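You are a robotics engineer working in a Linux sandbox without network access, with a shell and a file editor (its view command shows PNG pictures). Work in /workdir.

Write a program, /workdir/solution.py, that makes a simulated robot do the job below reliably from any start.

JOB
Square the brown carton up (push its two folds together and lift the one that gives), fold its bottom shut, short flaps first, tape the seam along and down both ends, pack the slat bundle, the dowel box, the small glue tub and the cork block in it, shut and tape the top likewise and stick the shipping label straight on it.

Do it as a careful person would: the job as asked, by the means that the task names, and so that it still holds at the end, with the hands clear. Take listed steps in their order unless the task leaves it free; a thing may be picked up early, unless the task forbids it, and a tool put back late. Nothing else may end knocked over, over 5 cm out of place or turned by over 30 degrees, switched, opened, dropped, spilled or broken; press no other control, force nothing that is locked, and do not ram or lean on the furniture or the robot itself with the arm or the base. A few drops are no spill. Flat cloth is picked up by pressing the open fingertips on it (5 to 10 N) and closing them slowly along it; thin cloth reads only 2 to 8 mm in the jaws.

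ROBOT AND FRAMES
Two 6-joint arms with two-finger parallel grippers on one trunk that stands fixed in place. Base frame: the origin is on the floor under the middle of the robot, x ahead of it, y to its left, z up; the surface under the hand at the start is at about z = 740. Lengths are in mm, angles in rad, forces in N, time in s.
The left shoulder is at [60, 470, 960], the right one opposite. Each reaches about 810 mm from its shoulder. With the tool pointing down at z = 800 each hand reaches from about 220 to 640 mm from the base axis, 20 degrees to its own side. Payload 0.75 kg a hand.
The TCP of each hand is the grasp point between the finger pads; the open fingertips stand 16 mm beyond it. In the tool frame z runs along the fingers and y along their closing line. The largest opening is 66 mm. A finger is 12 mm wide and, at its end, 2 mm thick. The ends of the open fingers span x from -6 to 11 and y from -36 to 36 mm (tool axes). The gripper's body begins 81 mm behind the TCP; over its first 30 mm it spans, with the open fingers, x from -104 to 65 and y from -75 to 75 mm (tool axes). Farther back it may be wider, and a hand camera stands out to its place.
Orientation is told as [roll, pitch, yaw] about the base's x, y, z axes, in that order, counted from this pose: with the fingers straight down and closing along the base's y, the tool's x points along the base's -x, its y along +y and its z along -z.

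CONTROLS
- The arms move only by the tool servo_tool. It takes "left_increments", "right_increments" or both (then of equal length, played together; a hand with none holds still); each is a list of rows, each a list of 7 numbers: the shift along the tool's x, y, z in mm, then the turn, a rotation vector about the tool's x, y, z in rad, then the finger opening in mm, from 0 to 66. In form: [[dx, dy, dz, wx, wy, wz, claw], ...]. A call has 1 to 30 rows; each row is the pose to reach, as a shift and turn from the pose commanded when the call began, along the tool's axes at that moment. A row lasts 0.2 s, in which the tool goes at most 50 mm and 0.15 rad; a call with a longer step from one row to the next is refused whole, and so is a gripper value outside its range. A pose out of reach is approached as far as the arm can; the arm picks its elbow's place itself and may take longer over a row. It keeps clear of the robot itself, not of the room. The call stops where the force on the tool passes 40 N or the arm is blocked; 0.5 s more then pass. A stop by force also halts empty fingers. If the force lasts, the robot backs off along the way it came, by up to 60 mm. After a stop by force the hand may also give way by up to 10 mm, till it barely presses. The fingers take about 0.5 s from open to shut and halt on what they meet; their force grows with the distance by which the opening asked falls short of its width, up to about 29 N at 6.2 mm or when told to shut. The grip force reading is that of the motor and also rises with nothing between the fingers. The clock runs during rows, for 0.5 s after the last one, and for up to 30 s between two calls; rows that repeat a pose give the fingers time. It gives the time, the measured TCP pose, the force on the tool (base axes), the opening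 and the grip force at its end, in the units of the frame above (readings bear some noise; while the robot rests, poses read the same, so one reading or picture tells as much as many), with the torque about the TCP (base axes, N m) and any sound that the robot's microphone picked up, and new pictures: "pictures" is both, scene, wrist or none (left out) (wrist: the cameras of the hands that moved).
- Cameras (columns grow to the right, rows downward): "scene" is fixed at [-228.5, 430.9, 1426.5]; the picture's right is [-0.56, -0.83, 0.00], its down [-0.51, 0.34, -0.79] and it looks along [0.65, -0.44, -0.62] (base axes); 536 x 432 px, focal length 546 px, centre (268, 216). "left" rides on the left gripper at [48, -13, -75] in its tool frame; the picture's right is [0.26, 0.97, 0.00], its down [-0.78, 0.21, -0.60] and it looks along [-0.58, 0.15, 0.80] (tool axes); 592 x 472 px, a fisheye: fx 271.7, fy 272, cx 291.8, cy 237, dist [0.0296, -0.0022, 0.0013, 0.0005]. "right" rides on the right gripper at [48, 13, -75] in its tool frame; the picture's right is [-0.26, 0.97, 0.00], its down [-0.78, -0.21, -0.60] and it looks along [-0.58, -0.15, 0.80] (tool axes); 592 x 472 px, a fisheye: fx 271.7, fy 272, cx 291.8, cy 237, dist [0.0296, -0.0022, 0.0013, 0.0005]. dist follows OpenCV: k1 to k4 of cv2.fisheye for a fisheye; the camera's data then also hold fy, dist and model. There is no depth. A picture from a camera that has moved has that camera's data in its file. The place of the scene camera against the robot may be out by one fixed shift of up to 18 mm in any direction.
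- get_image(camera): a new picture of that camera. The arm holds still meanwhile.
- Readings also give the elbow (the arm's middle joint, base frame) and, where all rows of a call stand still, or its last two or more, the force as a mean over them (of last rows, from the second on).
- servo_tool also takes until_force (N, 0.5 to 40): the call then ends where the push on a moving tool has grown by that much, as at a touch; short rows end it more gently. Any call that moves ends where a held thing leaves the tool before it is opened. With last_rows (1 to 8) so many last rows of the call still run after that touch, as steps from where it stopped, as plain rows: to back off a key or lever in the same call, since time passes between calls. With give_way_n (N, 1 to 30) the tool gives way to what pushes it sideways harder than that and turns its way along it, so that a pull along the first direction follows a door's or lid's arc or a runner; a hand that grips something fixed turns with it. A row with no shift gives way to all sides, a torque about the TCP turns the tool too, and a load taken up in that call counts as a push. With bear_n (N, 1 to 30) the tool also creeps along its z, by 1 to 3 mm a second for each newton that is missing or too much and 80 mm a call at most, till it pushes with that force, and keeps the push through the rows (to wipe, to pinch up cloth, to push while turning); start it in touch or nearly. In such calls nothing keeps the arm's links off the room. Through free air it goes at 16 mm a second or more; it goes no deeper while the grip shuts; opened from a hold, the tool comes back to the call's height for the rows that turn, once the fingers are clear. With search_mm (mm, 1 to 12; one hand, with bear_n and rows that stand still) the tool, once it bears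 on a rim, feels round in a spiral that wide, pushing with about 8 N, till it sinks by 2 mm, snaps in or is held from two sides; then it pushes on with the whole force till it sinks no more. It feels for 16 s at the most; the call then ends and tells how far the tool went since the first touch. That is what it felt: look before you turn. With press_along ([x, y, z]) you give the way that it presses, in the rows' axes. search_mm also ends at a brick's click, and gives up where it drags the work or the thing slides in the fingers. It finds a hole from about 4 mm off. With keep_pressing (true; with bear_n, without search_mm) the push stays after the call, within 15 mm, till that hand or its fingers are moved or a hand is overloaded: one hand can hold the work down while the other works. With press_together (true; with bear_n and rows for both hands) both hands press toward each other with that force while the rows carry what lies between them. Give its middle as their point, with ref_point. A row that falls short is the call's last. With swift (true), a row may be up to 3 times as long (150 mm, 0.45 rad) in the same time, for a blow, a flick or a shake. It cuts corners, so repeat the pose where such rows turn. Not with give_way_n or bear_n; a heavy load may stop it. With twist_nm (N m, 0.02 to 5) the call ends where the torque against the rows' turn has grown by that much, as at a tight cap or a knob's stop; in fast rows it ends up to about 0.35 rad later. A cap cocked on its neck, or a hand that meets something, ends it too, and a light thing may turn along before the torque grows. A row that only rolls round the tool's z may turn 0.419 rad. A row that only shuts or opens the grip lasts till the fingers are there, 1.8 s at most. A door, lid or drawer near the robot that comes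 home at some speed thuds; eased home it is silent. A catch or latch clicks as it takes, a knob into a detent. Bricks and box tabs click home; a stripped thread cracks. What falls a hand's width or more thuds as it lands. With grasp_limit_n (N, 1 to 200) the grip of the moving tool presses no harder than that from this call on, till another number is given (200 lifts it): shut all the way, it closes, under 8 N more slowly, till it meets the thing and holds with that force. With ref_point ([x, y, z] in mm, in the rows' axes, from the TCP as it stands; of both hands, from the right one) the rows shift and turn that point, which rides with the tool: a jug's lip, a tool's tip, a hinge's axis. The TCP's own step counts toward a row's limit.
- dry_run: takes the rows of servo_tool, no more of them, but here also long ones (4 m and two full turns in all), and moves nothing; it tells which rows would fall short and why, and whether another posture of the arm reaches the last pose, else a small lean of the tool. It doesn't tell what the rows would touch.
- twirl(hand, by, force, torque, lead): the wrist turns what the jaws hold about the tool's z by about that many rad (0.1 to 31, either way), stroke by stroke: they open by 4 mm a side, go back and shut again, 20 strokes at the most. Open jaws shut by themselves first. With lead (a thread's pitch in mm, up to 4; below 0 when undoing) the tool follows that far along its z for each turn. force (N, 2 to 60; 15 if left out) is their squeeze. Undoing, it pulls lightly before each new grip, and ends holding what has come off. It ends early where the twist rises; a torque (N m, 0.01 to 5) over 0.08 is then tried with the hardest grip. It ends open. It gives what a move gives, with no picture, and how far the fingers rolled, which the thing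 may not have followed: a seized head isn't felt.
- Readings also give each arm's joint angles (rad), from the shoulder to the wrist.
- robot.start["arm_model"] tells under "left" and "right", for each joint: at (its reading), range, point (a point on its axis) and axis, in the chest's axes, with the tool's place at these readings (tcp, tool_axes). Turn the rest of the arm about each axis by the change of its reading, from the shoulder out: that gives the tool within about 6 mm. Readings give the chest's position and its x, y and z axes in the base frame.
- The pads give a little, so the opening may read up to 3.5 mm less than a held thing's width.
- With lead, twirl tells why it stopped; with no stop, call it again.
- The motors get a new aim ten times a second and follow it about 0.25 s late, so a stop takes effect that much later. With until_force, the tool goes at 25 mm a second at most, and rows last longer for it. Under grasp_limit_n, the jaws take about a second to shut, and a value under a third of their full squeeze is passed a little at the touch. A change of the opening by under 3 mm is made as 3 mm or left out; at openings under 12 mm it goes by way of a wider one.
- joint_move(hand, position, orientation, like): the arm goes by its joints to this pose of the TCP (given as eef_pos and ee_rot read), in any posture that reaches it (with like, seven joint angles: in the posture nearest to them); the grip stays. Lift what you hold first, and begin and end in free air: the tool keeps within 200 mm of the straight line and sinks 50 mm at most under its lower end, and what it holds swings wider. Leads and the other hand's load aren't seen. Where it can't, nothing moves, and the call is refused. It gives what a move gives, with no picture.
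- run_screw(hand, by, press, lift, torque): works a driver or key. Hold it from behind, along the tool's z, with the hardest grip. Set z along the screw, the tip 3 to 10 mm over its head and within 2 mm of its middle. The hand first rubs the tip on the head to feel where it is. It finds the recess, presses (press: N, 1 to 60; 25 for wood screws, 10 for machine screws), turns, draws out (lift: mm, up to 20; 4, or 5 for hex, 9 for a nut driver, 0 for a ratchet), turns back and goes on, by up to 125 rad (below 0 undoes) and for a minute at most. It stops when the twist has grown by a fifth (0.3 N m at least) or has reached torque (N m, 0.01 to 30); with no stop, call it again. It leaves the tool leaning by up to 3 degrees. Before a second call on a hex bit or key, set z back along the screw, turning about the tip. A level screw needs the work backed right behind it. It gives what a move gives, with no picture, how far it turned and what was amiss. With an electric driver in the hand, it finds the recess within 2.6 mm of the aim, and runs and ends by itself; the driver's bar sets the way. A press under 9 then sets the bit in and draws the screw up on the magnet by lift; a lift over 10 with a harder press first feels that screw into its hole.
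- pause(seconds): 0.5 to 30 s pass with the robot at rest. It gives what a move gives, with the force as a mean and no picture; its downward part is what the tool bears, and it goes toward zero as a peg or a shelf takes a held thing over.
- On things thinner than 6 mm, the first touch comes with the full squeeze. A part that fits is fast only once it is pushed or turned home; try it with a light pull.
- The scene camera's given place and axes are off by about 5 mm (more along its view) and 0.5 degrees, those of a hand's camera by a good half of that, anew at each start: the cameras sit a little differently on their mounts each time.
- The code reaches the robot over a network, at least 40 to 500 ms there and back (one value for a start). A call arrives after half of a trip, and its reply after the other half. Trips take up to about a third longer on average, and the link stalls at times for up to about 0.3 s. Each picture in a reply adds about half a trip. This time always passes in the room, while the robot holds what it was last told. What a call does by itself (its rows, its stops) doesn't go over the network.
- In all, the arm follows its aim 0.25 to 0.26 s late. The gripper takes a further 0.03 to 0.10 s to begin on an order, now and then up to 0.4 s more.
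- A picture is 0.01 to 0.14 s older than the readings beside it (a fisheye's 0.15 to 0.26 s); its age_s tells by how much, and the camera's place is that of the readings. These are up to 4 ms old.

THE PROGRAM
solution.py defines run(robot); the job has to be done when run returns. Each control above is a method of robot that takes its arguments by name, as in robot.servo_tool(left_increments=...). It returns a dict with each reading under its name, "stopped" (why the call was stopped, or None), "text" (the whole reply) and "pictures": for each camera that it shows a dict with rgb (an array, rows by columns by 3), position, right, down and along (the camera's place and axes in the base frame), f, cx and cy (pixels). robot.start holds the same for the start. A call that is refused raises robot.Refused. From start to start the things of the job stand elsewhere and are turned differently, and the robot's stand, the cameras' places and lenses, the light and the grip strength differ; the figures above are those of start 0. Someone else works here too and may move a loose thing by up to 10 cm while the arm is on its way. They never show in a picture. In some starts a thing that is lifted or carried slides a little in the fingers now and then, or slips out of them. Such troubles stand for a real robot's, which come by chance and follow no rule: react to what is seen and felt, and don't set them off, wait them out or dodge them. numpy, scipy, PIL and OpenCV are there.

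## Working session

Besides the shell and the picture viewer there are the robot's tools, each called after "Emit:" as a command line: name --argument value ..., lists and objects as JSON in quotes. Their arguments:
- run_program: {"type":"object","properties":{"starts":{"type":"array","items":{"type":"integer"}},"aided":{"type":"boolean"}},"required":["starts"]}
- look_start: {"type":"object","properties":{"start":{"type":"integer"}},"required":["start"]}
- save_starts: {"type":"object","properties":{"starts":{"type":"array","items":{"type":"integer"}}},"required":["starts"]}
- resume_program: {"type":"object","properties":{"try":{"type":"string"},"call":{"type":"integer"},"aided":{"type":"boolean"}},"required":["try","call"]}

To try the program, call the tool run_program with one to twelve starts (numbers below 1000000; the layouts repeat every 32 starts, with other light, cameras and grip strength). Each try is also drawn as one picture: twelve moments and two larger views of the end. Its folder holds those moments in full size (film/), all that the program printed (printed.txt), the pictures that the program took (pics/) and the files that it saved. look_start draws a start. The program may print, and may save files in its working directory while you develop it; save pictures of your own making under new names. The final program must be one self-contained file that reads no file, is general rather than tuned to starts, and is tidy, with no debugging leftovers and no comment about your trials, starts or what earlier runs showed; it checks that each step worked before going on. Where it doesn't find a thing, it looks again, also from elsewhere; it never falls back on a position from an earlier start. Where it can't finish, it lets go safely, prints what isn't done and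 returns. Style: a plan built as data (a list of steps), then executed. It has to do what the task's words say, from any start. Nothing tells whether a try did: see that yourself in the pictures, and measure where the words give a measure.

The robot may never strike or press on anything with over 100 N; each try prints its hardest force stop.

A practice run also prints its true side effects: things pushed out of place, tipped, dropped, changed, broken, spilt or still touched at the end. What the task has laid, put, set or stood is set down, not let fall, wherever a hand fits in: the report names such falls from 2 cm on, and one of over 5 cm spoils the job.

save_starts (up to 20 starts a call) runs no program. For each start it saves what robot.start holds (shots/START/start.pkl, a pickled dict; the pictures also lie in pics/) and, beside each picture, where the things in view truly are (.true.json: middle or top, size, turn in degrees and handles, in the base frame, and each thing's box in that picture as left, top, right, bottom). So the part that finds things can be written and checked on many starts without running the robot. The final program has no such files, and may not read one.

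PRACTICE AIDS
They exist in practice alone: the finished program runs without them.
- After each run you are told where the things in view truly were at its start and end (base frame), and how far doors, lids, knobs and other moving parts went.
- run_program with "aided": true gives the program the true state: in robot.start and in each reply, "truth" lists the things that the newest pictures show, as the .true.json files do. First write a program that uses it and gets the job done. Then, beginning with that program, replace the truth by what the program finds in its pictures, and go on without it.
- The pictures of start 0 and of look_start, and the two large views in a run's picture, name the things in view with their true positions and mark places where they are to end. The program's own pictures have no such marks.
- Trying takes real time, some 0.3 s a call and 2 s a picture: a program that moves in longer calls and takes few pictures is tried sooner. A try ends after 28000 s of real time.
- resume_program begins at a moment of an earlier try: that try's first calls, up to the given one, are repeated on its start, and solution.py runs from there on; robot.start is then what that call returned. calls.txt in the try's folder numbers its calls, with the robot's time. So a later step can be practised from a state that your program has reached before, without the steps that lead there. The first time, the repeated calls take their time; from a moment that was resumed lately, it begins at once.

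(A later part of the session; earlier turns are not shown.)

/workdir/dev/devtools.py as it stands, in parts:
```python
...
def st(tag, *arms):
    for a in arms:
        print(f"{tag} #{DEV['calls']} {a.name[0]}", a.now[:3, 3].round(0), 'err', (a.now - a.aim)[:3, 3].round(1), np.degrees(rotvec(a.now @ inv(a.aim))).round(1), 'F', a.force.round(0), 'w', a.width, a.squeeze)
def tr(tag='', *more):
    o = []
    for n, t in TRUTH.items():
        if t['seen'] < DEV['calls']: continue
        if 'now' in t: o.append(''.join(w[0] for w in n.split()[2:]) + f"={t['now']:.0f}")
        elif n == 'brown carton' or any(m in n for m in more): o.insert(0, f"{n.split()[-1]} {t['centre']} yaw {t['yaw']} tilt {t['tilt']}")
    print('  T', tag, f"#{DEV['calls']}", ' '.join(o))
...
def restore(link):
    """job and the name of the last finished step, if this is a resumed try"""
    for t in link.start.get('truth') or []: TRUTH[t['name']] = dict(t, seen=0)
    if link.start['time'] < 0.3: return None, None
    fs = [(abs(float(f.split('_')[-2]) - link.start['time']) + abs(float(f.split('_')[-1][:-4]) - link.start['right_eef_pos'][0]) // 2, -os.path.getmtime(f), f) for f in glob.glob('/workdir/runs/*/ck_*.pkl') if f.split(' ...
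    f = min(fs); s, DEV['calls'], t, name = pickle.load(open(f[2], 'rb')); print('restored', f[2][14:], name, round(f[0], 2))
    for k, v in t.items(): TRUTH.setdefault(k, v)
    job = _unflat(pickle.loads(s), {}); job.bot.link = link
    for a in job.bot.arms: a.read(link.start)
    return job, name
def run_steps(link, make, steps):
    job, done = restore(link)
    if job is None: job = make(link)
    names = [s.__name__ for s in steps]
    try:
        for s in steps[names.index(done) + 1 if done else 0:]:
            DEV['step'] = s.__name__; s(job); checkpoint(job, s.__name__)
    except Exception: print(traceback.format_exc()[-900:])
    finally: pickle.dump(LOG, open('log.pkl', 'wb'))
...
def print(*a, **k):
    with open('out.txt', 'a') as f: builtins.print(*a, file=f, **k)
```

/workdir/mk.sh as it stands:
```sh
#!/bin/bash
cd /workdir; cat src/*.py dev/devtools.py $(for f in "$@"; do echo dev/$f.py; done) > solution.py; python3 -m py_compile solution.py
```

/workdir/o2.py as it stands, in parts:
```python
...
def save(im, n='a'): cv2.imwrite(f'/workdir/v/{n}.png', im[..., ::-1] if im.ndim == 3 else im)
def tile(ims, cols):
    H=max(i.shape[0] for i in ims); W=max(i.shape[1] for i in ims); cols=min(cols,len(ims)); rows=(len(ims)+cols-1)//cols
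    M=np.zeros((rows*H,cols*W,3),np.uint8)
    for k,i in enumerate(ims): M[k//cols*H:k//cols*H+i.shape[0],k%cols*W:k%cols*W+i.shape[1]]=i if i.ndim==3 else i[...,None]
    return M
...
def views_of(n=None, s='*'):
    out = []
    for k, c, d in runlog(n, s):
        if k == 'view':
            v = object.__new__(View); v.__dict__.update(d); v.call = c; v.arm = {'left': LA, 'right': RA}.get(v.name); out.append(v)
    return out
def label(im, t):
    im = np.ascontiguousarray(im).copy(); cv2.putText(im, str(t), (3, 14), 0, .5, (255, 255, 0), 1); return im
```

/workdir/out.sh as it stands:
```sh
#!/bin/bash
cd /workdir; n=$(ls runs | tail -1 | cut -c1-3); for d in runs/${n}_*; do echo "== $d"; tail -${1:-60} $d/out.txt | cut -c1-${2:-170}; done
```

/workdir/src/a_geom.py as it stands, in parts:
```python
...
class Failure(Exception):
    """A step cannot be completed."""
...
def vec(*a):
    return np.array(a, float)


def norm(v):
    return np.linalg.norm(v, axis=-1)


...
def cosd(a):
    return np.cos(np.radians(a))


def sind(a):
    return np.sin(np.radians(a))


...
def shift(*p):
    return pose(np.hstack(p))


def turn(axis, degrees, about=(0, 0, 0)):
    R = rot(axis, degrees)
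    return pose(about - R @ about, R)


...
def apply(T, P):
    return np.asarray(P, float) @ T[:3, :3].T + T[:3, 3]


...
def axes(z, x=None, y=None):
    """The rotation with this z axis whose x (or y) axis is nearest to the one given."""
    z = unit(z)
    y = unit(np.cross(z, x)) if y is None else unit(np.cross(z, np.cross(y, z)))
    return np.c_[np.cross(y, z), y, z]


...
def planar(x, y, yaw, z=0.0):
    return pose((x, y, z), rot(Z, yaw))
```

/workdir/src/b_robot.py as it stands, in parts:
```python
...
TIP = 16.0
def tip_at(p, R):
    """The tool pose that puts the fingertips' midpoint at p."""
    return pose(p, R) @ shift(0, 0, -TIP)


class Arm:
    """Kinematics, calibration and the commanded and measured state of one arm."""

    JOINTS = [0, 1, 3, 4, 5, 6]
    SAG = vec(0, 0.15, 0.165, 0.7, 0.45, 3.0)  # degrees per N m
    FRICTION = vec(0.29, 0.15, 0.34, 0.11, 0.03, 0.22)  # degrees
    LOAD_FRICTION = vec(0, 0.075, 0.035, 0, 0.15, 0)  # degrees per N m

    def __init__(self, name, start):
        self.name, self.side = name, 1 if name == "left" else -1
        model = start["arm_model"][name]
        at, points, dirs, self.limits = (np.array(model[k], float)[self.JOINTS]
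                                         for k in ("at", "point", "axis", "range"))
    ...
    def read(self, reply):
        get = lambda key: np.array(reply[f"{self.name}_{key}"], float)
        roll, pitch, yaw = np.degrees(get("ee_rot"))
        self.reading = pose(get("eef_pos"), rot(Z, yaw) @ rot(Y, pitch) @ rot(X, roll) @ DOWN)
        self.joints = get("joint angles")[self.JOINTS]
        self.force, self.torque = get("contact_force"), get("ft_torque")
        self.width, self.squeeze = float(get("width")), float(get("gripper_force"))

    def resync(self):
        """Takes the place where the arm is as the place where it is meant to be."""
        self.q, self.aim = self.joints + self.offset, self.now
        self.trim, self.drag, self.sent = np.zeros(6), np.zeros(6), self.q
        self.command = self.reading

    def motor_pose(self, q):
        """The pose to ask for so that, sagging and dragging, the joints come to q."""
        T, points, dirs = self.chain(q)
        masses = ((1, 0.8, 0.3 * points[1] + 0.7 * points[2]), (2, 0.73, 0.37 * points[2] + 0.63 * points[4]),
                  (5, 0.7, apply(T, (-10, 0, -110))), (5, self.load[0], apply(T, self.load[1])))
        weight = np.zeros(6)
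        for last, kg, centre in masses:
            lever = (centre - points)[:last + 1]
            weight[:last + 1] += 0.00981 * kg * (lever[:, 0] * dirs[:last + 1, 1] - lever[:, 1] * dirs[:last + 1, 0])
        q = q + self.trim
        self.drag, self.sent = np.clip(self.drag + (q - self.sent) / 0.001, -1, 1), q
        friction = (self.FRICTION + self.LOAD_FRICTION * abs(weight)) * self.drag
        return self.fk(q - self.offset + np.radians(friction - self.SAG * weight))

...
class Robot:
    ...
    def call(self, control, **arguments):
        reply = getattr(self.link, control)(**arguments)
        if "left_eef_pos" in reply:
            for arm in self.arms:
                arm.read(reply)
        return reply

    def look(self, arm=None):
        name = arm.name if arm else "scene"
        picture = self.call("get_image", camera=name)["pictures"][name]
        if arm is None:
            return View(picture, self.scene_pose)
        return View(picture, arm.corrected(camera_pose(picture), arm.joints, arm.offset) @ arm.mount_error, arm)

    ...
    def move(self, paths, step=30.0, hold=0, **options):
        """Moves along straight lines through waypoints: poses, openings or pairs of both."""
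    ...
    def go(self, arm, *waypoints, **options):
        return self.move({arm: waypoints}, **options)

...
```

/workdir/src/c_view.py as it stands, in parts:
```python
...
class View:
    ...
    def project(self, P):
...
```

View /workdir/v/a.png

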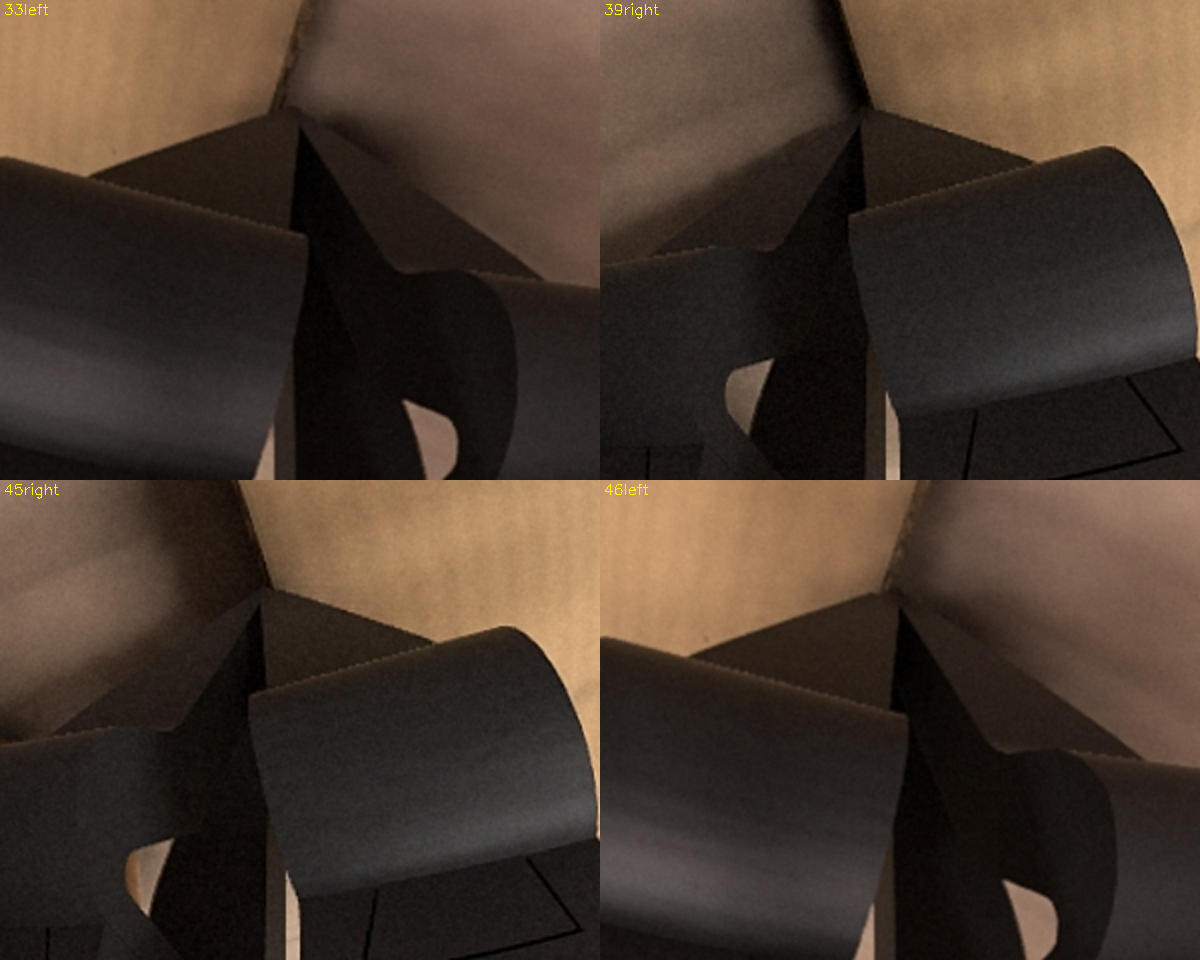

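```bash
cd /workdir && python3 - <<'EOF'
s=open('src/b_robot.py').read()
s=s.replace("SAG = vec(0, 0.15,","SAG = vec(0.7, 0.15,")
s=s.replace("""        self.command = self.reading

""","""        self.command = self.reading
        self.push, self.pushing = np.zeros(3), np.zeros(3)

""")
s=s.replace("""        q = q + self.trim
""","""        change = self.push - self.pushing
        self.pushing = self.pushing + change * min(1, 3 / max(norm(change), 1e-9))
        weight -= 0.001 * (np.cross(apply(T, Z * TIP) - points, self.pushing) * dirs).sum(1)
        q = q + self.trim
""")
open('src/b_robot.py','w').write(s)
s=open('dev/devtools.py').read()
s=s.replace("    for a in job.bot.arms: a.read(link.start)\n","    for a in job.bot.arms:\n        a.read(link.start)\n        for k in ('push', 'pushing'): a.__dict__.setdefault(k, np.zeros(3))\n")
open('dev/devtools.py','w').write(s)
EOF
cat > dev/x1.py <<'EOF'
def square(j):
    b = j.bot; L, R = b.arms
    RR = lambda t: axes(vec(0, sind(t), -cosd(t)), x=-X)
    RL = RR(-32)
    b.move({L: [(tip_at(vec(433, 215, 850), RL), 0), tip_at(vec(433, 200, 755), RL)], R: [(tip_at(vec(433, -205, 880), RR(15)), 0), tip_at(vec(433, -200, 760), RR(15))]}, hold=2)
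    b.move({L: [tip_at(vec(433, 198, 743), RL)] * 2, R: [tip_at(vec(433, -198, 747), RR(15)), tip_at(vec(433, -172, 747), RR(15))]}, step=6, hold=2)
    st('c', L, R)
    for f in (10, 18, 24):
        L.push, R.push = -f * Y, f * Y
        b.move({R: [R.aim], L: [L.aim]}, step=4, hold=4); st(f, L, R)
    b.look(R); tr(f)
    y = -172
    for z, f in ((765, 24), (780, 28), (790, 32), (800, 36)):
        L.push, R.push = -f * Y, f * Y
        if b.move({R: [tip_at(vec(433, y + (z - 747) ** 2 / 740, z), RR(15))], L: [L.aim]}, step=4, hold=3): break
        st(z, L, R); b.look(R); tr(z)
        if TRUTH['brown carton right wall']['now'] > 5: break
def run(link): run_steps(link, Job, [cal, square])
EOF
./mk.sh x0 x1
```

```text
(no output)
```

Emit:
resume_program --try "008_start15" --call 30 --aided true

```text
start 15: the program ran to its end; ended at 68 s after 9 calls; force stops 0; side effects: pk carton is still touched; pk carton right is still touched; pk carton left is still touched; picture: runs/013_start15/film.png
truly, at the start (base frame, mm): brown carton middle [433.0, 75.0, 742.0], turned -90.0 degrees; slat bundle middle [451.0, 364.0, 755.0], turned -178.0 degrees; brown carton inside top [393.0, 75.0, 818.0], turned -90.0 degrees; dowel box middle [431.0, 476.0, 757.0], turned 71.0 degrees; small glue tub middle [609.0, 54.0, 757.0], turned 3.0 degrees; cork block middle [610.0, 206.0, 754.0], turned 98.0 degrees; shipping label middle [493.0, -445.0, 815.0], turned -90.0 degrees; brown carton back bottom flap middle [349.0, -75.0, 751.0], turned to 0.0 degrees (shut 90.0, open 0.0); brown carton back wall middle [433.0, -75.0, 751.0], turned to 178.0 degrees (shut 90.0, open 0.0); brown carton left wall middle [433.0, 110.0, 748.0], turned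 to 2.0 degrees (shut 90.0, open 0.0); brown carton left top flap middle [513.0, 110.0, 748.0], turned to 0.0 degrees (shut 90.0, open 0.0); brown carton left bottom flap middle [353.0, 110.0, 748.0], turned to 0.0 degrees (shut 90.0, open 0.0); brown carton front bottom flap middle [349.0, 75.0, 742.0], turned to 0.0 degrees (shut 90.0, open 0.0); brown carton back top flap middle [517.0, -75.0, 751.0], turned to 0.0 degrees (shut 90.0, open 0.0); brown carton front top flap middle [517.0, 75.0, 742.0], turned to 0.0 degrees (shut 90.0, open 0.0); red tape gun middle [462.0, -291.0, 769.0], turned 10.0 degrees
truly, at the end (base frame, mm): brown carton middle [434.0, 93.0, 751.0], turned -90.0 degrees; slat bundle middle [451.0, 364.0, 755.0], turned -178.0 degrees; brown carton inside top [394.0, 99.0, 827.0], turned -90.0 degrees; dowel box middle [431.0, 476.0, 757.0], turned 71.0 degrees; small glue tub middle [609.0, 54.0, 757.0], turned 3.0 degrees; cork block middle [610.0, 206.0, 754.0], turned 98.0 degrees; shipping label middle [493.0, -445.0, 815.0], turned -90.0 degrees; brown carton right wall middle [435.0, -91.0, 768.0], turned to 2.0 degrees (shut 90.0, open 0.0); brown carton left wall middle [434.0, 129.0, 754.0], turned to 2.0 degrees (shut 90.0, open 0.0); brown carton left bottom flap middle [354.0, 128.0, 754.0], turned to 0.0 degrees (shut 90.0, open 0.0); brown carton right bottom flap middle [355.0, -91.0, 768.0], turned to -0.0 degrees (shut 90.0, open 0.0); brown carton back wall middle [435.0, -56.0, 772.0], turned to 178.0 degrees (shut 90.0, open 0.0); brown carton left top flap middle [514.0, 129.0, 755.0], turned to 0.0 degrees (shut 90.0, open 0.0); red tape gun middle [462.0, -291.0, 769.0], turned 10.0 degrees; brown carton front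 bottom flap middle [350.0, 93.0, 750.0], turned to 0.0 degrees (shut 90.0, open 0.0); brown carton back top flap middle [519.0, -55.0, 772.0], turned to 0.0 degrees (shut 90.0, open 0.0)
truly, parts that move: brown carton back bottom flap turns from 90 (shut) to 0 (open) degrees: 0 at the start, 0 to 0 on the way, 0 at the end; brown carton back wall turns from 90 (shut) to 0 (open) degrees: 178 at the start, 178 to 178 on the way, 178 at the end; brown carton left wall turns from 90 (shut) to 0 (open) degrees: 2 at the start, 2 to 2 on the way, 2 at the end; brown carton left top flap turns from 90 (shut) to 0 (open) degrees: 0 at the start, 0 to 0 on the way, 0 at the end; brown carton left bottom flap turns from 90 (shut) to 0 (open) degrees: 0 at the start, 0 to 0 on the way, 0 at the end; brown carton front bottom flap turns from 90 (shut) to 0 (open) degrees: 0 at the start, 0 to 0 on the way, 0 at the end; brown carton back top flap turns from 90 (shut) to 0 (open) degrees: 0 at the start, 0 to 0 on the way, 0 at the end; brown carton front top flap turns from 90 (shut) to 0 (open) degrees: 0 at the start, 0 to 0 on the way, 0 at the end
```

```bash
cd /workdir && ./out.sh 60
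```

```text
== runs/013_start15
restored 008_start15/ck_53.2_372.pkl cal 0.0
c #32 l [433. 207. 757.] err [-0.2  0.8  0.1] [ 0.2 -0.  -0.2] F [-4.  4.  4.] w 0.0 25.1
c #32 r [ 433. -178.  761.] err [ 0.4 -2.  -1.4] [-0.3 -0.1  0. ] F [-7. -6.  3.] w 0.0 25.2
10 #33 l [433. 207. 756.] err [ 0.2  0.6 -0.6] [ 0.2 -0.3 -0.3] F [-7. 13.  6.] w 0.0 24.3
10 #33 r [ 433. -178.  761.] err [-0.1 -1.7 -1. ] [-0.5  0.1 -0.1] F [ -2. -12.   4.] w 0.0 25.3
18 #34 l [433. 207. 756.] err [ 0.4  0.7 -0.6] [ 0.2 -0.4 -0.5] F [-7. 22.  8.] w 0.0 25.0
18 #34 r [ 432. -178.  761.] err [-0.6 -1.5 -1.1] [-0.5  0.1 -0. ] F [ -6. -22.   5.] w 0.0 24.8
24 #35 l [434. 207. 756.] err [ 0.6  0.6 -0.6] [ 0.2 -0.6 -0.6] F [-6. 28. 10.] w 0.0 26.1
24 #35 r [ 432. -177.  761.] err [-0.8 -1.1 -1.1] [-0.5  0.2  0. ] F [ -4. -27.   4.] w 0.0 24.9
  T 24 #36 carton [433.0, 93.0, 742.0] yaw -90.0 tilt 0 lbf=0 lw=2 rbf=-0 rw=2 ltf=0 bbf=0 bw=178 btf=0
765 #37 l [434. 207. 756.] err [ 0.7  0.4 -0.6] [ 0.2 -0.7 -0.8] F [-6. 28. 10.] w 0.0 26.4
765 #37 r [ 435. -176.  780.] err [ 1.5 -0.8 -0. ] [-0.1 -0.3  0.2] F [  6. -21.  -4.] w 0.0 24.6
  T 765 #38 carton [434.0, 93.0, 748.0] yaw -90.0 tilt 3 lbf=0 lw=2 rbf=-0 rw=2 ltf=0 fbf=0 bw=178 btf=0
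  ! 39 stopped in row 4 (right hand): the arm was blocked; the commanded pose is now the measured one ['stopped in row 4 (right hand): the arm was blocked; the commanded 
CK square call 39 t=68
```

```bash
cd /workdir
cat > dev/x1.py <<'EOF'
RR = lambda t: axes(vec(0, sind(t), -cosd(t)), x=-X)
RF = lambda t: axes(vec(sind(t), 0, -cosd(t)), y=Y)
def peel(j):
    b = j.bot; L, R = b.arms
    RL = axes(vec(0, -0.4, -1), y=X)
    b.move({L: [(tip_at(vec(433, 70, 850), RL), 60), tip_at(vec(433, 70, 750), RL)], R: [(tip_at(vec(295, -60, 850), RF(30)), 0), tip_at(vec(295, -60, 747), RF(30))]}, hold=2)
    L.push = -10 * Z; b.go(L, L.aim, hold=4); st('p', L, R)
    c = vec(387, -60, 751)
    for aa in ((0, 10, 20), (30, 45), (60, 75, 90)):
        b.go(R, *[tip_at(c + vec(-6, 0, -5) + np.interp(a, (40, 90), (73, 62)) * vec(-cosd(a), 0, sind(a)), RF(30)) for a in aa], step=6, hold=1); st(aa[-1], R); b.look(R); tr()
    b.go(R, shift(-90, -30, 20) @ R.aim); b.look(R); tr()
    L.push = 0 * Z; b.go(L, shift(0, 50, 130) @ L.aim); b.call('pause', seconds=5); b.look(R); tr()
def square(j):
    b = j.bot; L, R = b.arms
    RL = RF(35)
    b.move({L: [(tip_at(vec(320, 100, 880), RL), 30), tip_at(vec(300, 3, 800), RL), tip_at(vec(324, 3, 748), RL)], R: [tip_at(vec(380, -205, 880), RR(15)), tip_at(vec(410, -200, 800), RR(20)), tip_at(vec(410, -200, 745), RR(20))]}, hold=2)
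    L.push = -12 * Z; b.go(L, L.aim, hold=5); st('p', L, R); b.look(L); tr()
    c = vec(410, -41, 744)
    for aa in ((1, 5, 10), (20, 30)):
        b.go(R, *[tip_at(c + (146 - a / 8) * vec(0, -cosd(a), sind(a)), RR(20 + a / 2)) for a in aa], step=6, hold=1); st(aa[-1], R); b.look(R); tr()
def more(j):
    b = j.bot; L, R = b.arms
    c = vec(410, -41, 744)
    P = lambda a: tip_at(c + (146 - min(a, 90) / 6) * vec(0, -cosd(a), sind(a)), RR(20 + a / 2))
    for aa in ((45, 60), (45,), (60, 75, 90), (75, 60, 45), (60, 75, 90, 105, 120), (105, 90, 75, 60)):
        b.go(R, *[P(a) for a in aa], step=10, hold=3); st(aa[-1], R); b.look(L); tr()
    b.call('pause', seconds=10); b.look(); tr()
def run(link): run_steps(link, Job, [cal, peel, square, more])
EOF
./mk.sh x0 x1
```

```text
(no output)
```

Emit:
resume_program --try "008_start15" --call 30 --aided true

```text
start 15: the program ran to its end; ended at 121 s after 34 calls; force stops 0; side effects: none; picture: runs/014_start15/film.png
truly, at the start (base frame, mm): brown carton middle [433.0, 75.0, 742.0], turned -90.0 degrees; slat bundle middle [451.0, 364.0, 755.0], turned -178.0 degrees; brown carton inside top [393.0, 75.0, 818.0], turned -90.0 degrees; dowel box middle [431.0, 476.0, 757.0], turned 71.0 degrees; small glue tub middle [609.0, 54.0, 757.0], turned 3.0 degrees; cork block middle [610.0, 206.0, 754.0], turned 98.0 degrees; shipping label middle [493.0, -445.0, 815.0], turned -90.0 degrees; brown carton back bottom flap middle [349.0, -75.0, 751.0], turned to 0.0 degrees (shut 90.0, open 0.0); brown carton back wall middle [433.0, -75.0, 751.0], turned to 178.0 degrees (shut 90.0, open 0.0); brown carton left wall middle [433.0, 110.0, 748.0], turned to 2.0 degrees (shut 90.0,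 open 0.0); brown carton left top flap middle [513.0, 110.0, 748.0], turned to 0.0 degrees (shut 90.0, open 0.0); brown carton left bottom flap middle [353.0, 110.0, 748.0], turned to 0.0 degrees (shut 90.0, open 0.0); brown carton front bottom flap middle [349.0, 75.0, 742.0], turned to 0.0 degrees (shut 90.0, open 0.0); brown carton back top flap middle [517.0, -75.0, 751.0], turned to 0.0 degrees (shut 90.0, open 0.0); brown carton front top flap middle [517.0, 75.0, 742.0], turned to 0.0 degrees (shut 90.0, open 0.0); red tape gun middle [462.0, -291.0, 769.0], turned 10.0 degrees
truly, at the end (base frame, mm): brown carton middle [446.0, 96.0, 742.0], turned -84.0 degrees; slat bundle middle [451.0, 364.0, 755.0], turned -178.0 degrees; brown carton inside top [406.0, 92.0, 818.0], turned -84.0 degrees; dowel box middle [431.0, 476.0, 757.0], turned 71.0 degrees; small glue tub middle [609.0, 54.0, 757.0], turned 3.0 degrees; cork block middle [610.0, 206.0, 754.0], turned 98.0 degrees; shipping label middle [493.0, -445.0, 815.0], turned -90.0 degrees; brown carton back bottom flap middle [378.0, -62.0, 751.0], turned to -0.7 degrees (shut 90.0, open 0.0); brown carton front bottom flap middle [362.0, 88.0, 742.0], turned to 0.6 degrees (shut 90.0, open 0.0); brown carton right bottom flap middle [385.0, -96.0, 744.0], turned to 0.1 degrees (shut 90.0, open 0.0); brown carton left bottom flap middle [363.0, 123.0, 749.0], turned to -0.6 degrees (shut 90.0, open 0.0); brown carton back wall middle [461.0, -53.0, 751.0], turned to 178.0 degrees (shut 90.0, open 0.0); brown carton left wall middle [442.0, 131.0, 748.0], turned to 2.0 degrees (shut 90.0, open 0.0); brown carton back top flap middle [545.0, -44.0, 751.0], turned to -0.6 degrees (shut 90.0, open 0.0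); red tape gun middle [462.0, -291.0, 769.0], turned 10.0 degrees; brown carton front top flap middle [529.0, 105.0, 742.0], turned to 0.6 degrees (shut 90.0, open 0.0)
truly, parts that move: brown carton back bottom flap turns from 90 (shut) to 0 (open) degrees: 0 at the start, -0.7 to 3.1 on the way, -0.7 at the end; brown carton back wall turns from 90 (shut) to 0 (open) degrees: 178 at the start, 178 to 178 on the way, 178 at the end; brown carton left wall turns from 90 (shut) to 0 (open) degrees: 2 at the start, 2 to 2 on the way, 2 at the end; brown carton left top flap turns from 90 (shut) to 0 (open) degrees: 0 at the start, -0.9 to 0 on the way, -0.9 at the end; brown carton left bottom flap turns from 90 (shut) to 0 (open) degrees: 0 at the start, -0.7 to 0 on the way, -0.6 at the end; brown carton front bottom flap turns from 90 (shut) to 0 (open) degrees: 0 at the start, 0 to 1.1 on the way, 0.6 at the end; brown carton back top flap turns from 90 (shut) to 0 (open) degrees: 0 at the start, -0.6 to 0 on the way, -0.6 at the end; brown carton front top flap turns from 90 (shut) to 0 (open) degrees: 0 at the start, 0 to 0.6 on the way, 0.6 at the end
```

```bash
cd /workdir && ./out.sh 60
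```

```text
== runs/014_start15
restored 008_start15/ck_53.2_372.pkl cal 0.0
p #32 l [433.  74. 771.] err [-0.5 -2.4  6.2] [-0.3 -0.3 -0.5] F [ 1.  1. 15.] w 60.0 0.1
p #32 r [285. -59. 761.] err [-2.2  1.4 -0.2] [-0.3  0.1  0.2] F [-2. -6.  6.] w 0.0 25.1
20 #33 r [303. -60. 783.] err [-1.3  0.2 -1.8] [-0.2 -0.2 -0.2] F [-1. -2. -6.] w 0.0 24.9
  T  #34 carton [434.0, 74.0, 742.0] yaw -90.0 tilt 0 lbf=0 lw=2 rbf=-0 ltf=0 bbf=0 fbf=0 bw=178 btf=0 ftf=0
45 #35 r [321. -59. 809.] err [-0.7  1.5 -2.1] [-0.1 -0.1 -0.2] F [-1.  0. -4.] w 0.0 24.6
  T  #36 carton [434.0, 73.0, 742.0] yaw -90.0 tilt 0 lbf=0 lw=2 rbf=-0 ltf=0 bbf=0 fbf=0 bw=178 btf=0 ftf=0
90 #37 r [373. -59. 821.] err [-0.3  1.1 -1. ] [-0.2 -0.  -0.1] F [-4. -7.  2.] w 0.0 24.7
  T  #38 carton [434.0, 73.0, 742.0] yaw -90.0 tilt 0 lbf=0 lw=2 ltf=0 bbf=0 fbf=0 bw=178 btf=0 ftf=0
  T  #40 carton [434.0, 73.0, 742.0] yaw -90.0 tilt 0 lbf=0 lw=2 rbf=-0 ltf=0 bbf=0 fbf=0 bw=178 btf=0 ftf=0
  T  #43 carton [432.0, 76.0, 742.0] yaw -90.0 tilt 0 lbf=0 lw=2 rbf=-0 ltf=0 bbf=0 fbf=0 bw=178 btf=0 ftf=0
CK peel call 43 t=76
p #45 l [314.  -3. 771.] err [-0.4 -5.7  9.9] [-0.7 -0.8 -0.2] F [-2.  3. 16.] w 29.9 0.1
p #45 r [ 408. -207.  759.] err [-2.4 -1.5 -1.3] [-0.3  0.3 -0.3] F [1. 1. 3.] w 0.0 25.1
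  T  #46 carton [438.0, 71.0, 744.0] yaw -89.0 tilt 1 lbf=-0 lw=2 rbf=-2 bbf=3 fbf=1 bw=178 btf=0 ftf=0
10 #47 r [ 411. -198.  778.] err [ 1.4 -8.  -5.6] [-1.   0.4 -0.4] F [ 6.  0. -5.] w 0.0 24.7
  T  #48 carton [434.0, 75.0, 773.0] yaw -88.0 tilt 15 lbf=-1 lw=2 rbf=-3 ltf=0 bbf=3 fbf=1 bw=178 btf=0 ftf=0
30 #49 r [ 412. -178.  826.] err [ 2.2 -4.9 -1.9] [-0.2  0.  -0.6] F [ 7.  3. -3.] w 0.0 25.2
  T  #50 carton [446.0, 96.0, 742.0] yaw -84.0 tilt 0 lbf=-1 lw=2 rbf=0 bbf=-1 fbf=1 bw=178 btf=-1 ftf=1
CK square call 50 t=88
60 #51 r [ 411. -122.  871.] err [ 0.6 -0.6 -0.7] [-0.2  0.1  0.2] F [-6. -3.  3.] w 0.0 25.2
  T  #52 carton [446.0, 96.0, 742.0] yaw -84.0 tilt 0 lbf=-1 lw=2 rbf=0 bbf=-1 fbf=1 bw=178 btf=-1 ftf=1
45 #53 r [ 411. -151.  852.] err [ 0.5 -0.9 -1.9] [-0.  -0.   0.2] F [ 5.  3. -4.] w 0.0 25.0
  T  #54 carton [446.0, 96.0, 742.0] yaw -84.0 tilt 0 lbf=-1 lw=2 rbf=0 bbf=-1 fbf=1 bw=178 btf=-1 ftf=1
90 #55 r [410. -54. 880.] err [ 0.5  1.  -1.7] [-0.2  0.2  0.2] F [-5. -4.  3.] w 0.0 24.5
  T  #56 carton [446.0, 96.0, 742.0] yaw -84.0 tilt 0 lbf=-1 lw=2 rbf=0 ltf=-1 bbf=-1 fbf=1 bw=178 btf=-1 ftf=1
45 #57 r [ 411. -151.  853.] err [ 0.7 -1.  -0.8] [-0.2 -0.   0. ] F [ 6.  4. -4.] w 0.0 24.7
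  T  #58 carton [446.0, 96.0, 742.0] yaw -84.0 tilt 0 lbf=-1 lw=2 rbf=0 bbf=-1 fbf=1 bw=178 btf=-1 ftf=1
120 #59 r [409.   8. 860.] err [-1.2 -0.3 -0.5] [-0.2 -0.2  0.1] F [-5. -4.  3.] w 0.0 25.0
  T  #60 carton [446.0, 96.0, 742.0] yaw -84.0 tilt 0 lbf=-1 lw=2 rbf=0 ltf=-1 bbf=-1 fbf=1 bw=178 btf=-1 ftf=1
60 #61 r [ 411. -122.  872.] err [ 0.6 -0.9 -0.3] [ 0.  -0.1 -0.2] F [ 5.  3. -3.] w 0.0 25.2
  T  #62 carton [446.0, 96.0, 742.0] yaw -84.0 tilt 0 lbf=-1 lw=2 rbf=0 bbf=-1 fbf=1 bw=178 btf=-1 ftf=1
  T  #64 carton [446.0, 96.0, 742.0] yaw -84.0 tilt 0 lbf=-1 lw=2 rbf=0 bbf=-1 fbf=1 bw=178 btf=-1 ftf=1
CK more call 64 t=121
```

```bash
cd /workdir && python3 - <<'EOF'
s=open('dev/x1.py').read()
s=s.replace("np.interp(a, (40, 90), (73, 62))","np.interp(a, (40, 90), (64, 58))")
s=s.replace("    b.go(R, shift(-90","    if TRUTH['brown carton back bottom flap']['now'] > -30: raise Failure('no')\n    b.go(R, shift(-90")
s=s.replace("def more(j):","    if TRUTH['brown carton left wall']['now'] < 5: raise Failure('no')\ndef more(j):")
open('dev/x1.py','w').write(s)
s=open('dev/devtools.py').read()
s=s.replace("    except Exception: print(traceback.format_exc()[-900:])","    except Failure as e: print('FAILURE', DEV['step'], e)\n    except Exception: print(traceback.format_exc()[-900:])")
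open('dev/devtools.py','w').write(s)
EOF
./mk.sh x0 x1
```

```text
(no output)
```

Emit:
resume_program --try "008_start15" --call 30 --aided true

```text
start 15: the program ran to its end; ended at 67 s after 8 calls; force stops 0; side effects: pk carton left is still touched; picture: runs/015_start15/film.png
truly, at the start (base frame, mm): brown carton middle [433.0, 75.0, 742.0], turned -90.0 degrees; slat bundle middle [451.0, 364.0, 755.0], turned -178.0 degrees; brown carton inside top [393.0, 75.0, 818.0], turned -90.0 degrees; dowel box middle [431.0, 476.0, 757.0], turned 71.0 degrees; small glue tub middle [609.0, 54.0, 757.0], turned 3.0 degrees; cork block middle [610.0, 206.0, 754.0], turned 98.0 degrees; shipping label middle [493.0, -445.0, 815.0], turned -90.0 degrees; brown carton back bottom flap middle [349.0, -75.0, 751.0], turned to 0.0 degrees (shut 90.0, open 0.0); brown carton back wall middle [433.0, -75.0, 751.0], turned to 178.0 degrees (shut 90.0, open 0.0); brown carton left wall middle [433.0, 110.0, 748.0], turned to 2.0 degrees (shut 90.0, open 0.0); brown carton left top flap middle [513.0, 110.0, 748.0], turned to 0.0 degrees (shut 90.0, open 0.0); brown carton left bottom flap middle [353.0, 110.0, 748.0], turned to 0.0 degrees (shut 90.0, open 0.0); brown carton front bottom flap middle [349.0, 75.0, 742.0], turned to 0.0 degrees (shut 90.0, open 0.0); brown carton back top flap middle [517.0, -75.0, 751.0], turned to 0.0 degrees (shut 90.0, open 0.0); brown carton front top flap middle [517.0, 75.0, 742.0], turned to 0.0 degrees (shut 90.0, open 0.0); red tape gun middle [462.0, -291.0, 769.0], turned 10.0 degrees
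truly, at the end (base frame, mm): brown carton middle [435.0, 73.0, 742.0], turned -89.0 degrees; slat bundle middle [451.0, 364.0, 755.0], turned -178.0 degrees; brown carton inside top [395.0, 73.0, 818.0], turned -89.0 degrees; dowel box middle [431.0, 476.0, 757.0], turned 71.0 degrees; small glue tub middle [609.0, 54.0, 757.0], turned 3.0 degrees; cork block middle [610.0, 206.0, 754.0], turned 98.0 degrees; shipping label middle [493.0, -445.0, 815.0], turned -90.0 degrees; brown carton left wall middle [434.0, 108.0, 748.0], turned to 2.0 degrees (shut 90.0, open 0.0); brown carton back bottom flap middle [352.0, -77.0, 751.0], turned to -0.6 degrees (shut 90.0, open 0.0); brown carton front bottom flap middle [351.0, 73.0, 742.0], turned to 0.0 degrees (shut 90.0, open 0.0); brown carton left bottom flap middle [355.0, 108.0, 748.0], turned to 0.0 degrees (shut 90.0, open 0.0); brown carton left top flap middle [514.0, 109.0, 748.0], turned to 0.0 degrees (shut 90.0, open 0.0); brown carton front top flap middle [519.0, 74.0, 742.0], turned to 0.0 degrees (shut 90.0, open 0.0); brown carton back wall middle [436.0, -77.0, 751.0], turned to 178.0 degrees (shut 90.0, open 0.0); brown carton back top flap middle [520.0, -76.0, 751.0], turned to 0.0 degrees (shut 90.0, open 0.0); red tape gun middle [462.0, -291.0, 769.0], turned 10.0 degrees
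truly, parts that move: brown carton back bottom flap turns from 90 (shut) to 0 (open) degrees: 0 at the start, -0.6 to 0 on the way, -0.6 at the end; brown carton back wall turns from 90 (shut) to 0 (open) degrees: 178 at the start, 178 to 178 on the way, 178 at the end; brown carton left wall turns from 90 (shut) to 0 (open) degrees: 2 at the start, 2 to 2 on the way, 2 at the end; brown carton left top flap turns from 90 (shut) to 0 (open) degrees: 0 at the start, 0 to 0 on the way, 0 at the end; brown carton left bottom flap turns from 90 (shut) to 0 (open) degrees: 0 at the start, 0 to 0 on the way, 0 at the end; brown carton front bottom flap turns from 90 (shut) to 0 (open) degrees: 0 at the start, 0 to 0 on the way, 0 at the end; brown carton back top flap turns from 90 (shut) to 0 (open) degrees: 0 at the start, 0 to 0 on the way, 0 at the end; brown carton front top flap turns from 90 (shut) to 0 (open) degrees: 0 at the start, 0 to 0 on the way, 0 at the end
```

```bash
cd /workdir && ./out.sh 60
```

```text
== runs/015_start15
restored 008_start15/ck_53.2_372.pkl cal 0.0
p #32 l [432.  73. 771.] err [-0.8 -3.1  6.2] [-0.5 -0.2 -0.7] F [-2.  2. 14.] w 59.8 0.1
p #32 r [285. -59. 761.] err [-2.4  0.9 -0.3] [-0.3 -0.2  0.1] F [-2. -9.  7.] w 0.0 25.2
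20 #33 r [312. -59. 780.] err [-0.8  1.4 -1.4] [ 0.   0.2 -0.3] F [-0.  1. -4.] w 0.0 25.3
  T  #34 carton [435.0, 73.0, 742.0] yaw -89.0 tilt 0 lbf=0 lw=2 rbf=-0 ltf=0 bbf=-1 fbf=0 bw=178 btf=0 ftf=0
45 #35 r [328. -60. 803.] err [ 0.1  0.3 -2.1] [-0.1  0.1 -0.4] F [-1.  0. -4.] w 0.0 25.0
  T  #36 carton [435.0, 73.0, 742.0] yaw -89.0 tilt 0 lbf=0 lw=2 rbf=-0 ltf=0 bbf=-1 fbf=0 bw=178 btf=0 ftf=0
90 #37 r [373. -60. 817.] err [-0.3  0.5 -0.8] [-0.   0.1 -0.3] F [-4. -6.  2.] w 0.0 25.1
  T  #38 carton [435.0, 73.0, 742.0] yaw -89.0 tilt 0 lbf=0 lw=2 ltf=0 bbf=-1 fbf=0 bw=178 btf=0 ftf=0
FAILURE peel no
```

```bash
cd /workdir && cat >> o2.py <<'EOF'
def panels(T, wall=2, flaps={}):
    """dict name -> (pose, size) ; pose origin at panel centre"""
    out = {}; t = 3.5
    P = T @ shift(-110, 0, t / 2)
    for name, w, a in (('f', 220, wall), ('r', 150, 180 - wall), ('b', 220, wall), ('l', 150, 0)):
        M = P @ shift(w / 2, 0, -t / 2); h = 45.5 if w == 220 else 42
        out[name + 'w'] = (M, vec(w, 2 * h, t))
        for e, s in (('b', -1), ('t', 1)):
            out[name + e + 'f'] = (M @ shift(0, s * h, 0) @ turn(X, s * flaps.get(name + e + 'f', 0)) @ shift(0, s * 37.5, 0), vec(w - 6, 75, t))
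        P = P @ shift(w, 0, 0) @ turn(Y, -a)
    return out
def draw_box(im, v, T, size, col=(0, 255, 0), sc=1):
    c = np.array([[x, y, z] for x in (-.5, .5) for y in (-.5, .5) for z in (-.5, .5)]) * size
    for i in range(8):
        for k in (1, 2, 4):
            if not i & k:
                p = (v.project(apply(T, np.linspace(c[i], c[i | k], 12))) + .5) * sc - .5
                cv2.polylines(im, [np.clip(p * 16, -1e6, 1e6).astype(np.int32)], False, col, 1, cv2.LINE_AA, 4)
def up(im, sc): return cv2.resize(im, None, fx=sc, fy=sc, interpolation=cv2.INTER_CUBIC if sc > 1 else cv2.INTER_AREA)
def show(n, calls, cols=3, sc=1, crop=None, s='*'):
    ims = []
    for v in views_of(n, s):
        if calls is None or v.call in calls:
            im = v.rgb if crop is None else v.rgb[crop[1]:crop[3], crop[0]:crop[2]]
            ims.append(label(up(im, sc), f'{v.call}{v.name}'))
    save(tile(ims, cols))
EOF
rm -f v/a.png; python3 - <<'EOF'
from o2 import *
ims=[]
for n,c in ((15,34),(14,40),(14,46),(14,48)):
    v=[v for v in views_of(n) if v.call==c][0]
    t=v.truth['brown carton']; im=up(v.rgb,1.5)
    if c!=48:
        for k,(M,s) in panels(planar(*t['centre'][:2],t['yaw'],741.75)).items():
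            if k in('bbf','lbf','bw'): draw_box(im,v,M,s,sc=1.5)
    ims.append(im[:500])
save(tile(ims,2))
EOF
```

```text
(no output)
```

View /workdir/v/a.png

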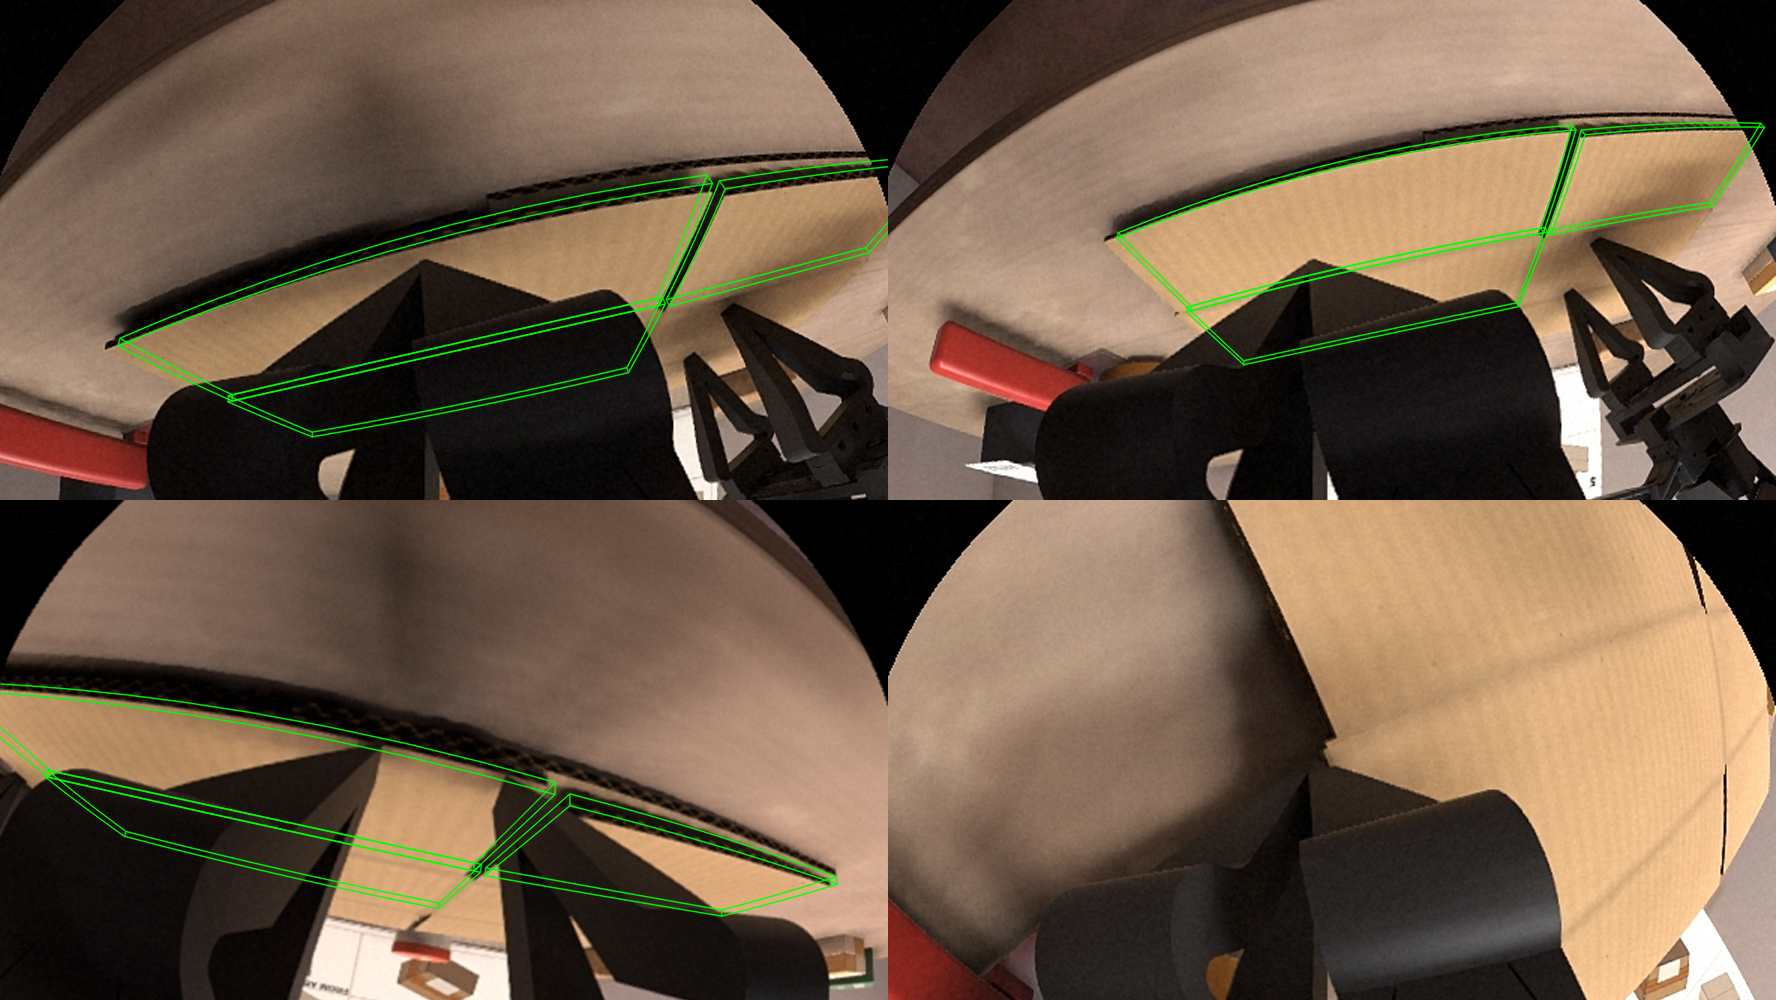

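```bash
cd /workdir && cat > dev/x1.py <<'EOF'
RR = lambda t: axes(vec(0, sind(t), -cosd(t)), x=-X)
RF = lambda t: axes(vec(sind(t), 0, -cosd(t)), y=Y)
def peel(j):
    b = j.bot; L, R = b.arms
    RL = axes(vec(0, -0.4, -1), y=X)
    b.move({L: [(tip_at(vec(433, 70, 850), RL), 60), tip_at(vec(433, 70, 753), RL)], R: [(tip_at(vec(295, -60, 850), RF(42)), 0), tip_at(vec(295, -60, 747), RF(42))]}, hold=2)
    L.push = -15 * Z; b.go(L, L.aim, hold=4); st('p', L, R)
    for x, z in ((308, 746), (318, 746), (322, 752), (324, 758), (326, 766), (330, 776)):
        b.go(R, tip_at(vec(x, -60, z), RF(42)), step=3, hold=2); st((x, z), R); b.look(R); tr()
def run(link): run_steps(link, Job, [cal, peel])
EOF
./mk.sh x0 x1
```

```text
(no output)
```

Emit:
resume_program --try "008_start15" --call 30 --aided true

```text
start 15: the program ran to its end; ended at 70 s after 14 calls; force stops 0; side effects: none; picture: runs/016_start15/film.png
truly, at the start (base frame, mm): brown carton middle [433.0, 75.0, 742.0], turned -90.0 degrees; slat bundle middle [451.0, 364.0, 755.0], turned -178.0 degrees; brown carton inside top [393.0, 75.0, 818.0], turned -90.0 degrees; dowel box middle [431.0, 476.0, 757.0], turned 71.0 degrees; small glue tub middle [609.0, 54.0, 757.0], turned 3.0 degrees; cork block middle [610.0, 206.0, 754.0], turned 98.0 degrees; shipping label middle [493.0, -445.0, 815.0], turned -90.0 degrees; brown carton back bottom flap middle [349.0, -75.0, 751.0], turned to 0.0 degrees (shut 90.0, open 0.0); brown carton back wall middle [433.0, -75.0, 751.0], turned to 178.0 degrees (shut 90.0, open 0.0); brown carton left wall middle [433.0, 110.0, 748.0], turned to 2.0 degrees (shut 90.0, open 0.0); brown carton left top flap middle [513.0, 110.0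, 748.0], turned to 0.0 degrees (shut 90.0, open 0.0); brown carton left bottom flap middle [353.0, 110.0, 748.0], turned to 0.0 degrees (shut 90.0, open 0.0); brown carton front bottom flap middle [349.0, 75.0, 742.0], turned to 0.0 degrees (shut 90.0, open 0.0); brown carton back top flap middle [517.0, -75.0, 751.0], turned to 0.0 degrees (shut 90.0, open 0.0); brown carton front top flap middle [517.0, 75.0, 742.0], turned to 0.0 degrees (shut 90.0, open 0.0); red tape gun middle [462.0, -291.0, 769.0], turned 10.0 degrees
truly, at the end (base frame, mm): brown carton middle [433.0, 75.0, 742.0], turned -90.0 degrees; slat bundle middle [451.0, 364.0, 755.0], turned -178.0 degrees; brown carton inside top [393.0, 75.0, 818.0], turned -90.0 degrees; dowel box middle [431.0, 476.0, 757.0], turned 71.0 degrees; small glue tub middle [609.0, 54.0, 757.0], turned 3.0 degrees; cork block middle [610.0, 206.0, 754.0], turned 98.0 degrees; shipping label middle [493.0, -445.0, 815.0], turned -90.0 degrees; brown carton left wall middle [433.0, 110.0, 748.0], turned to 2.0 degrees (shut 90.0, open 0.0); brown carton left bottom flap middle [353.0, 110.0, 748.0], turned to 0.0 degrees (shut 90.0, open 0.0); brown carton front bottom flap middle [349.0, 75.0, 742.0], turned to 0.0 degrees (shut 90.0, open 0.0); brown carton back bottom flap middle [349.0, -75.0, 751.0], turned to 0.0 degrees (shut 90.0, open 0.0); brown carton left top flap middle [513.0, 110.0, 748.0], turned to 0.0 degrees (shut 90.0, open 0.0); brown carton front top flap middle [517.0, 75.0, 742.0], turned to 0.0 degrees (shut 90.0, open 0.0); brown carton right bottom flap middle [353.0, -110.0, 744.0], turned to -0.0 degrees (shut 90.0, open 0.0); brown carton back wall middle [433.0, -75.0, 751.0], turned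 to 178.0 degrees (shut 90.0, open 0.0); brown carton back top flap middle [517.0, -75.0, 751.0], turned to 0.0 degrees (shut 90.0, open 0.0)
truly, parts that move: brown carton back bottom flap turns from 90 (shut) to 0 (open) degrees: 0 at the start, 0 to 0 on the way, 0 at the end; brown carton back wall turns from 90 (shut) to 0 (open) degrees: 178 at the start, 178 to 178 on the way, 178 at the end; brown carton left wall turns from 90 (shut) to 0 (open) degrees: 2 at the start, 2 to 2 on the way, 2 at the end; brown carton left top flap turns from 90 (shut) to 0 (open) degrees: 0 at the start, 0 to 0 on the way, 0 at the end; brown carton left bottom flap turns from 90 (shut) to 0 (open) degrees: 0 at the start, 0 to 0 on the way, 0 at the end; brown carton front bottom flap turns from 90 (shut) to 0 (open) degrees: 0 at the start, 0 to 0 on the way, 0 at the end; brown carton back top flap turns from 90 (shut) to 0 (open) degrees: 0 at the start, 0 to 0 on the way, 0 at the end; brown carton front top flap turns from 90 (shut) to 0 (open) degrees: 0 at the start, 0 to 0 on the way, 0 at the end
```

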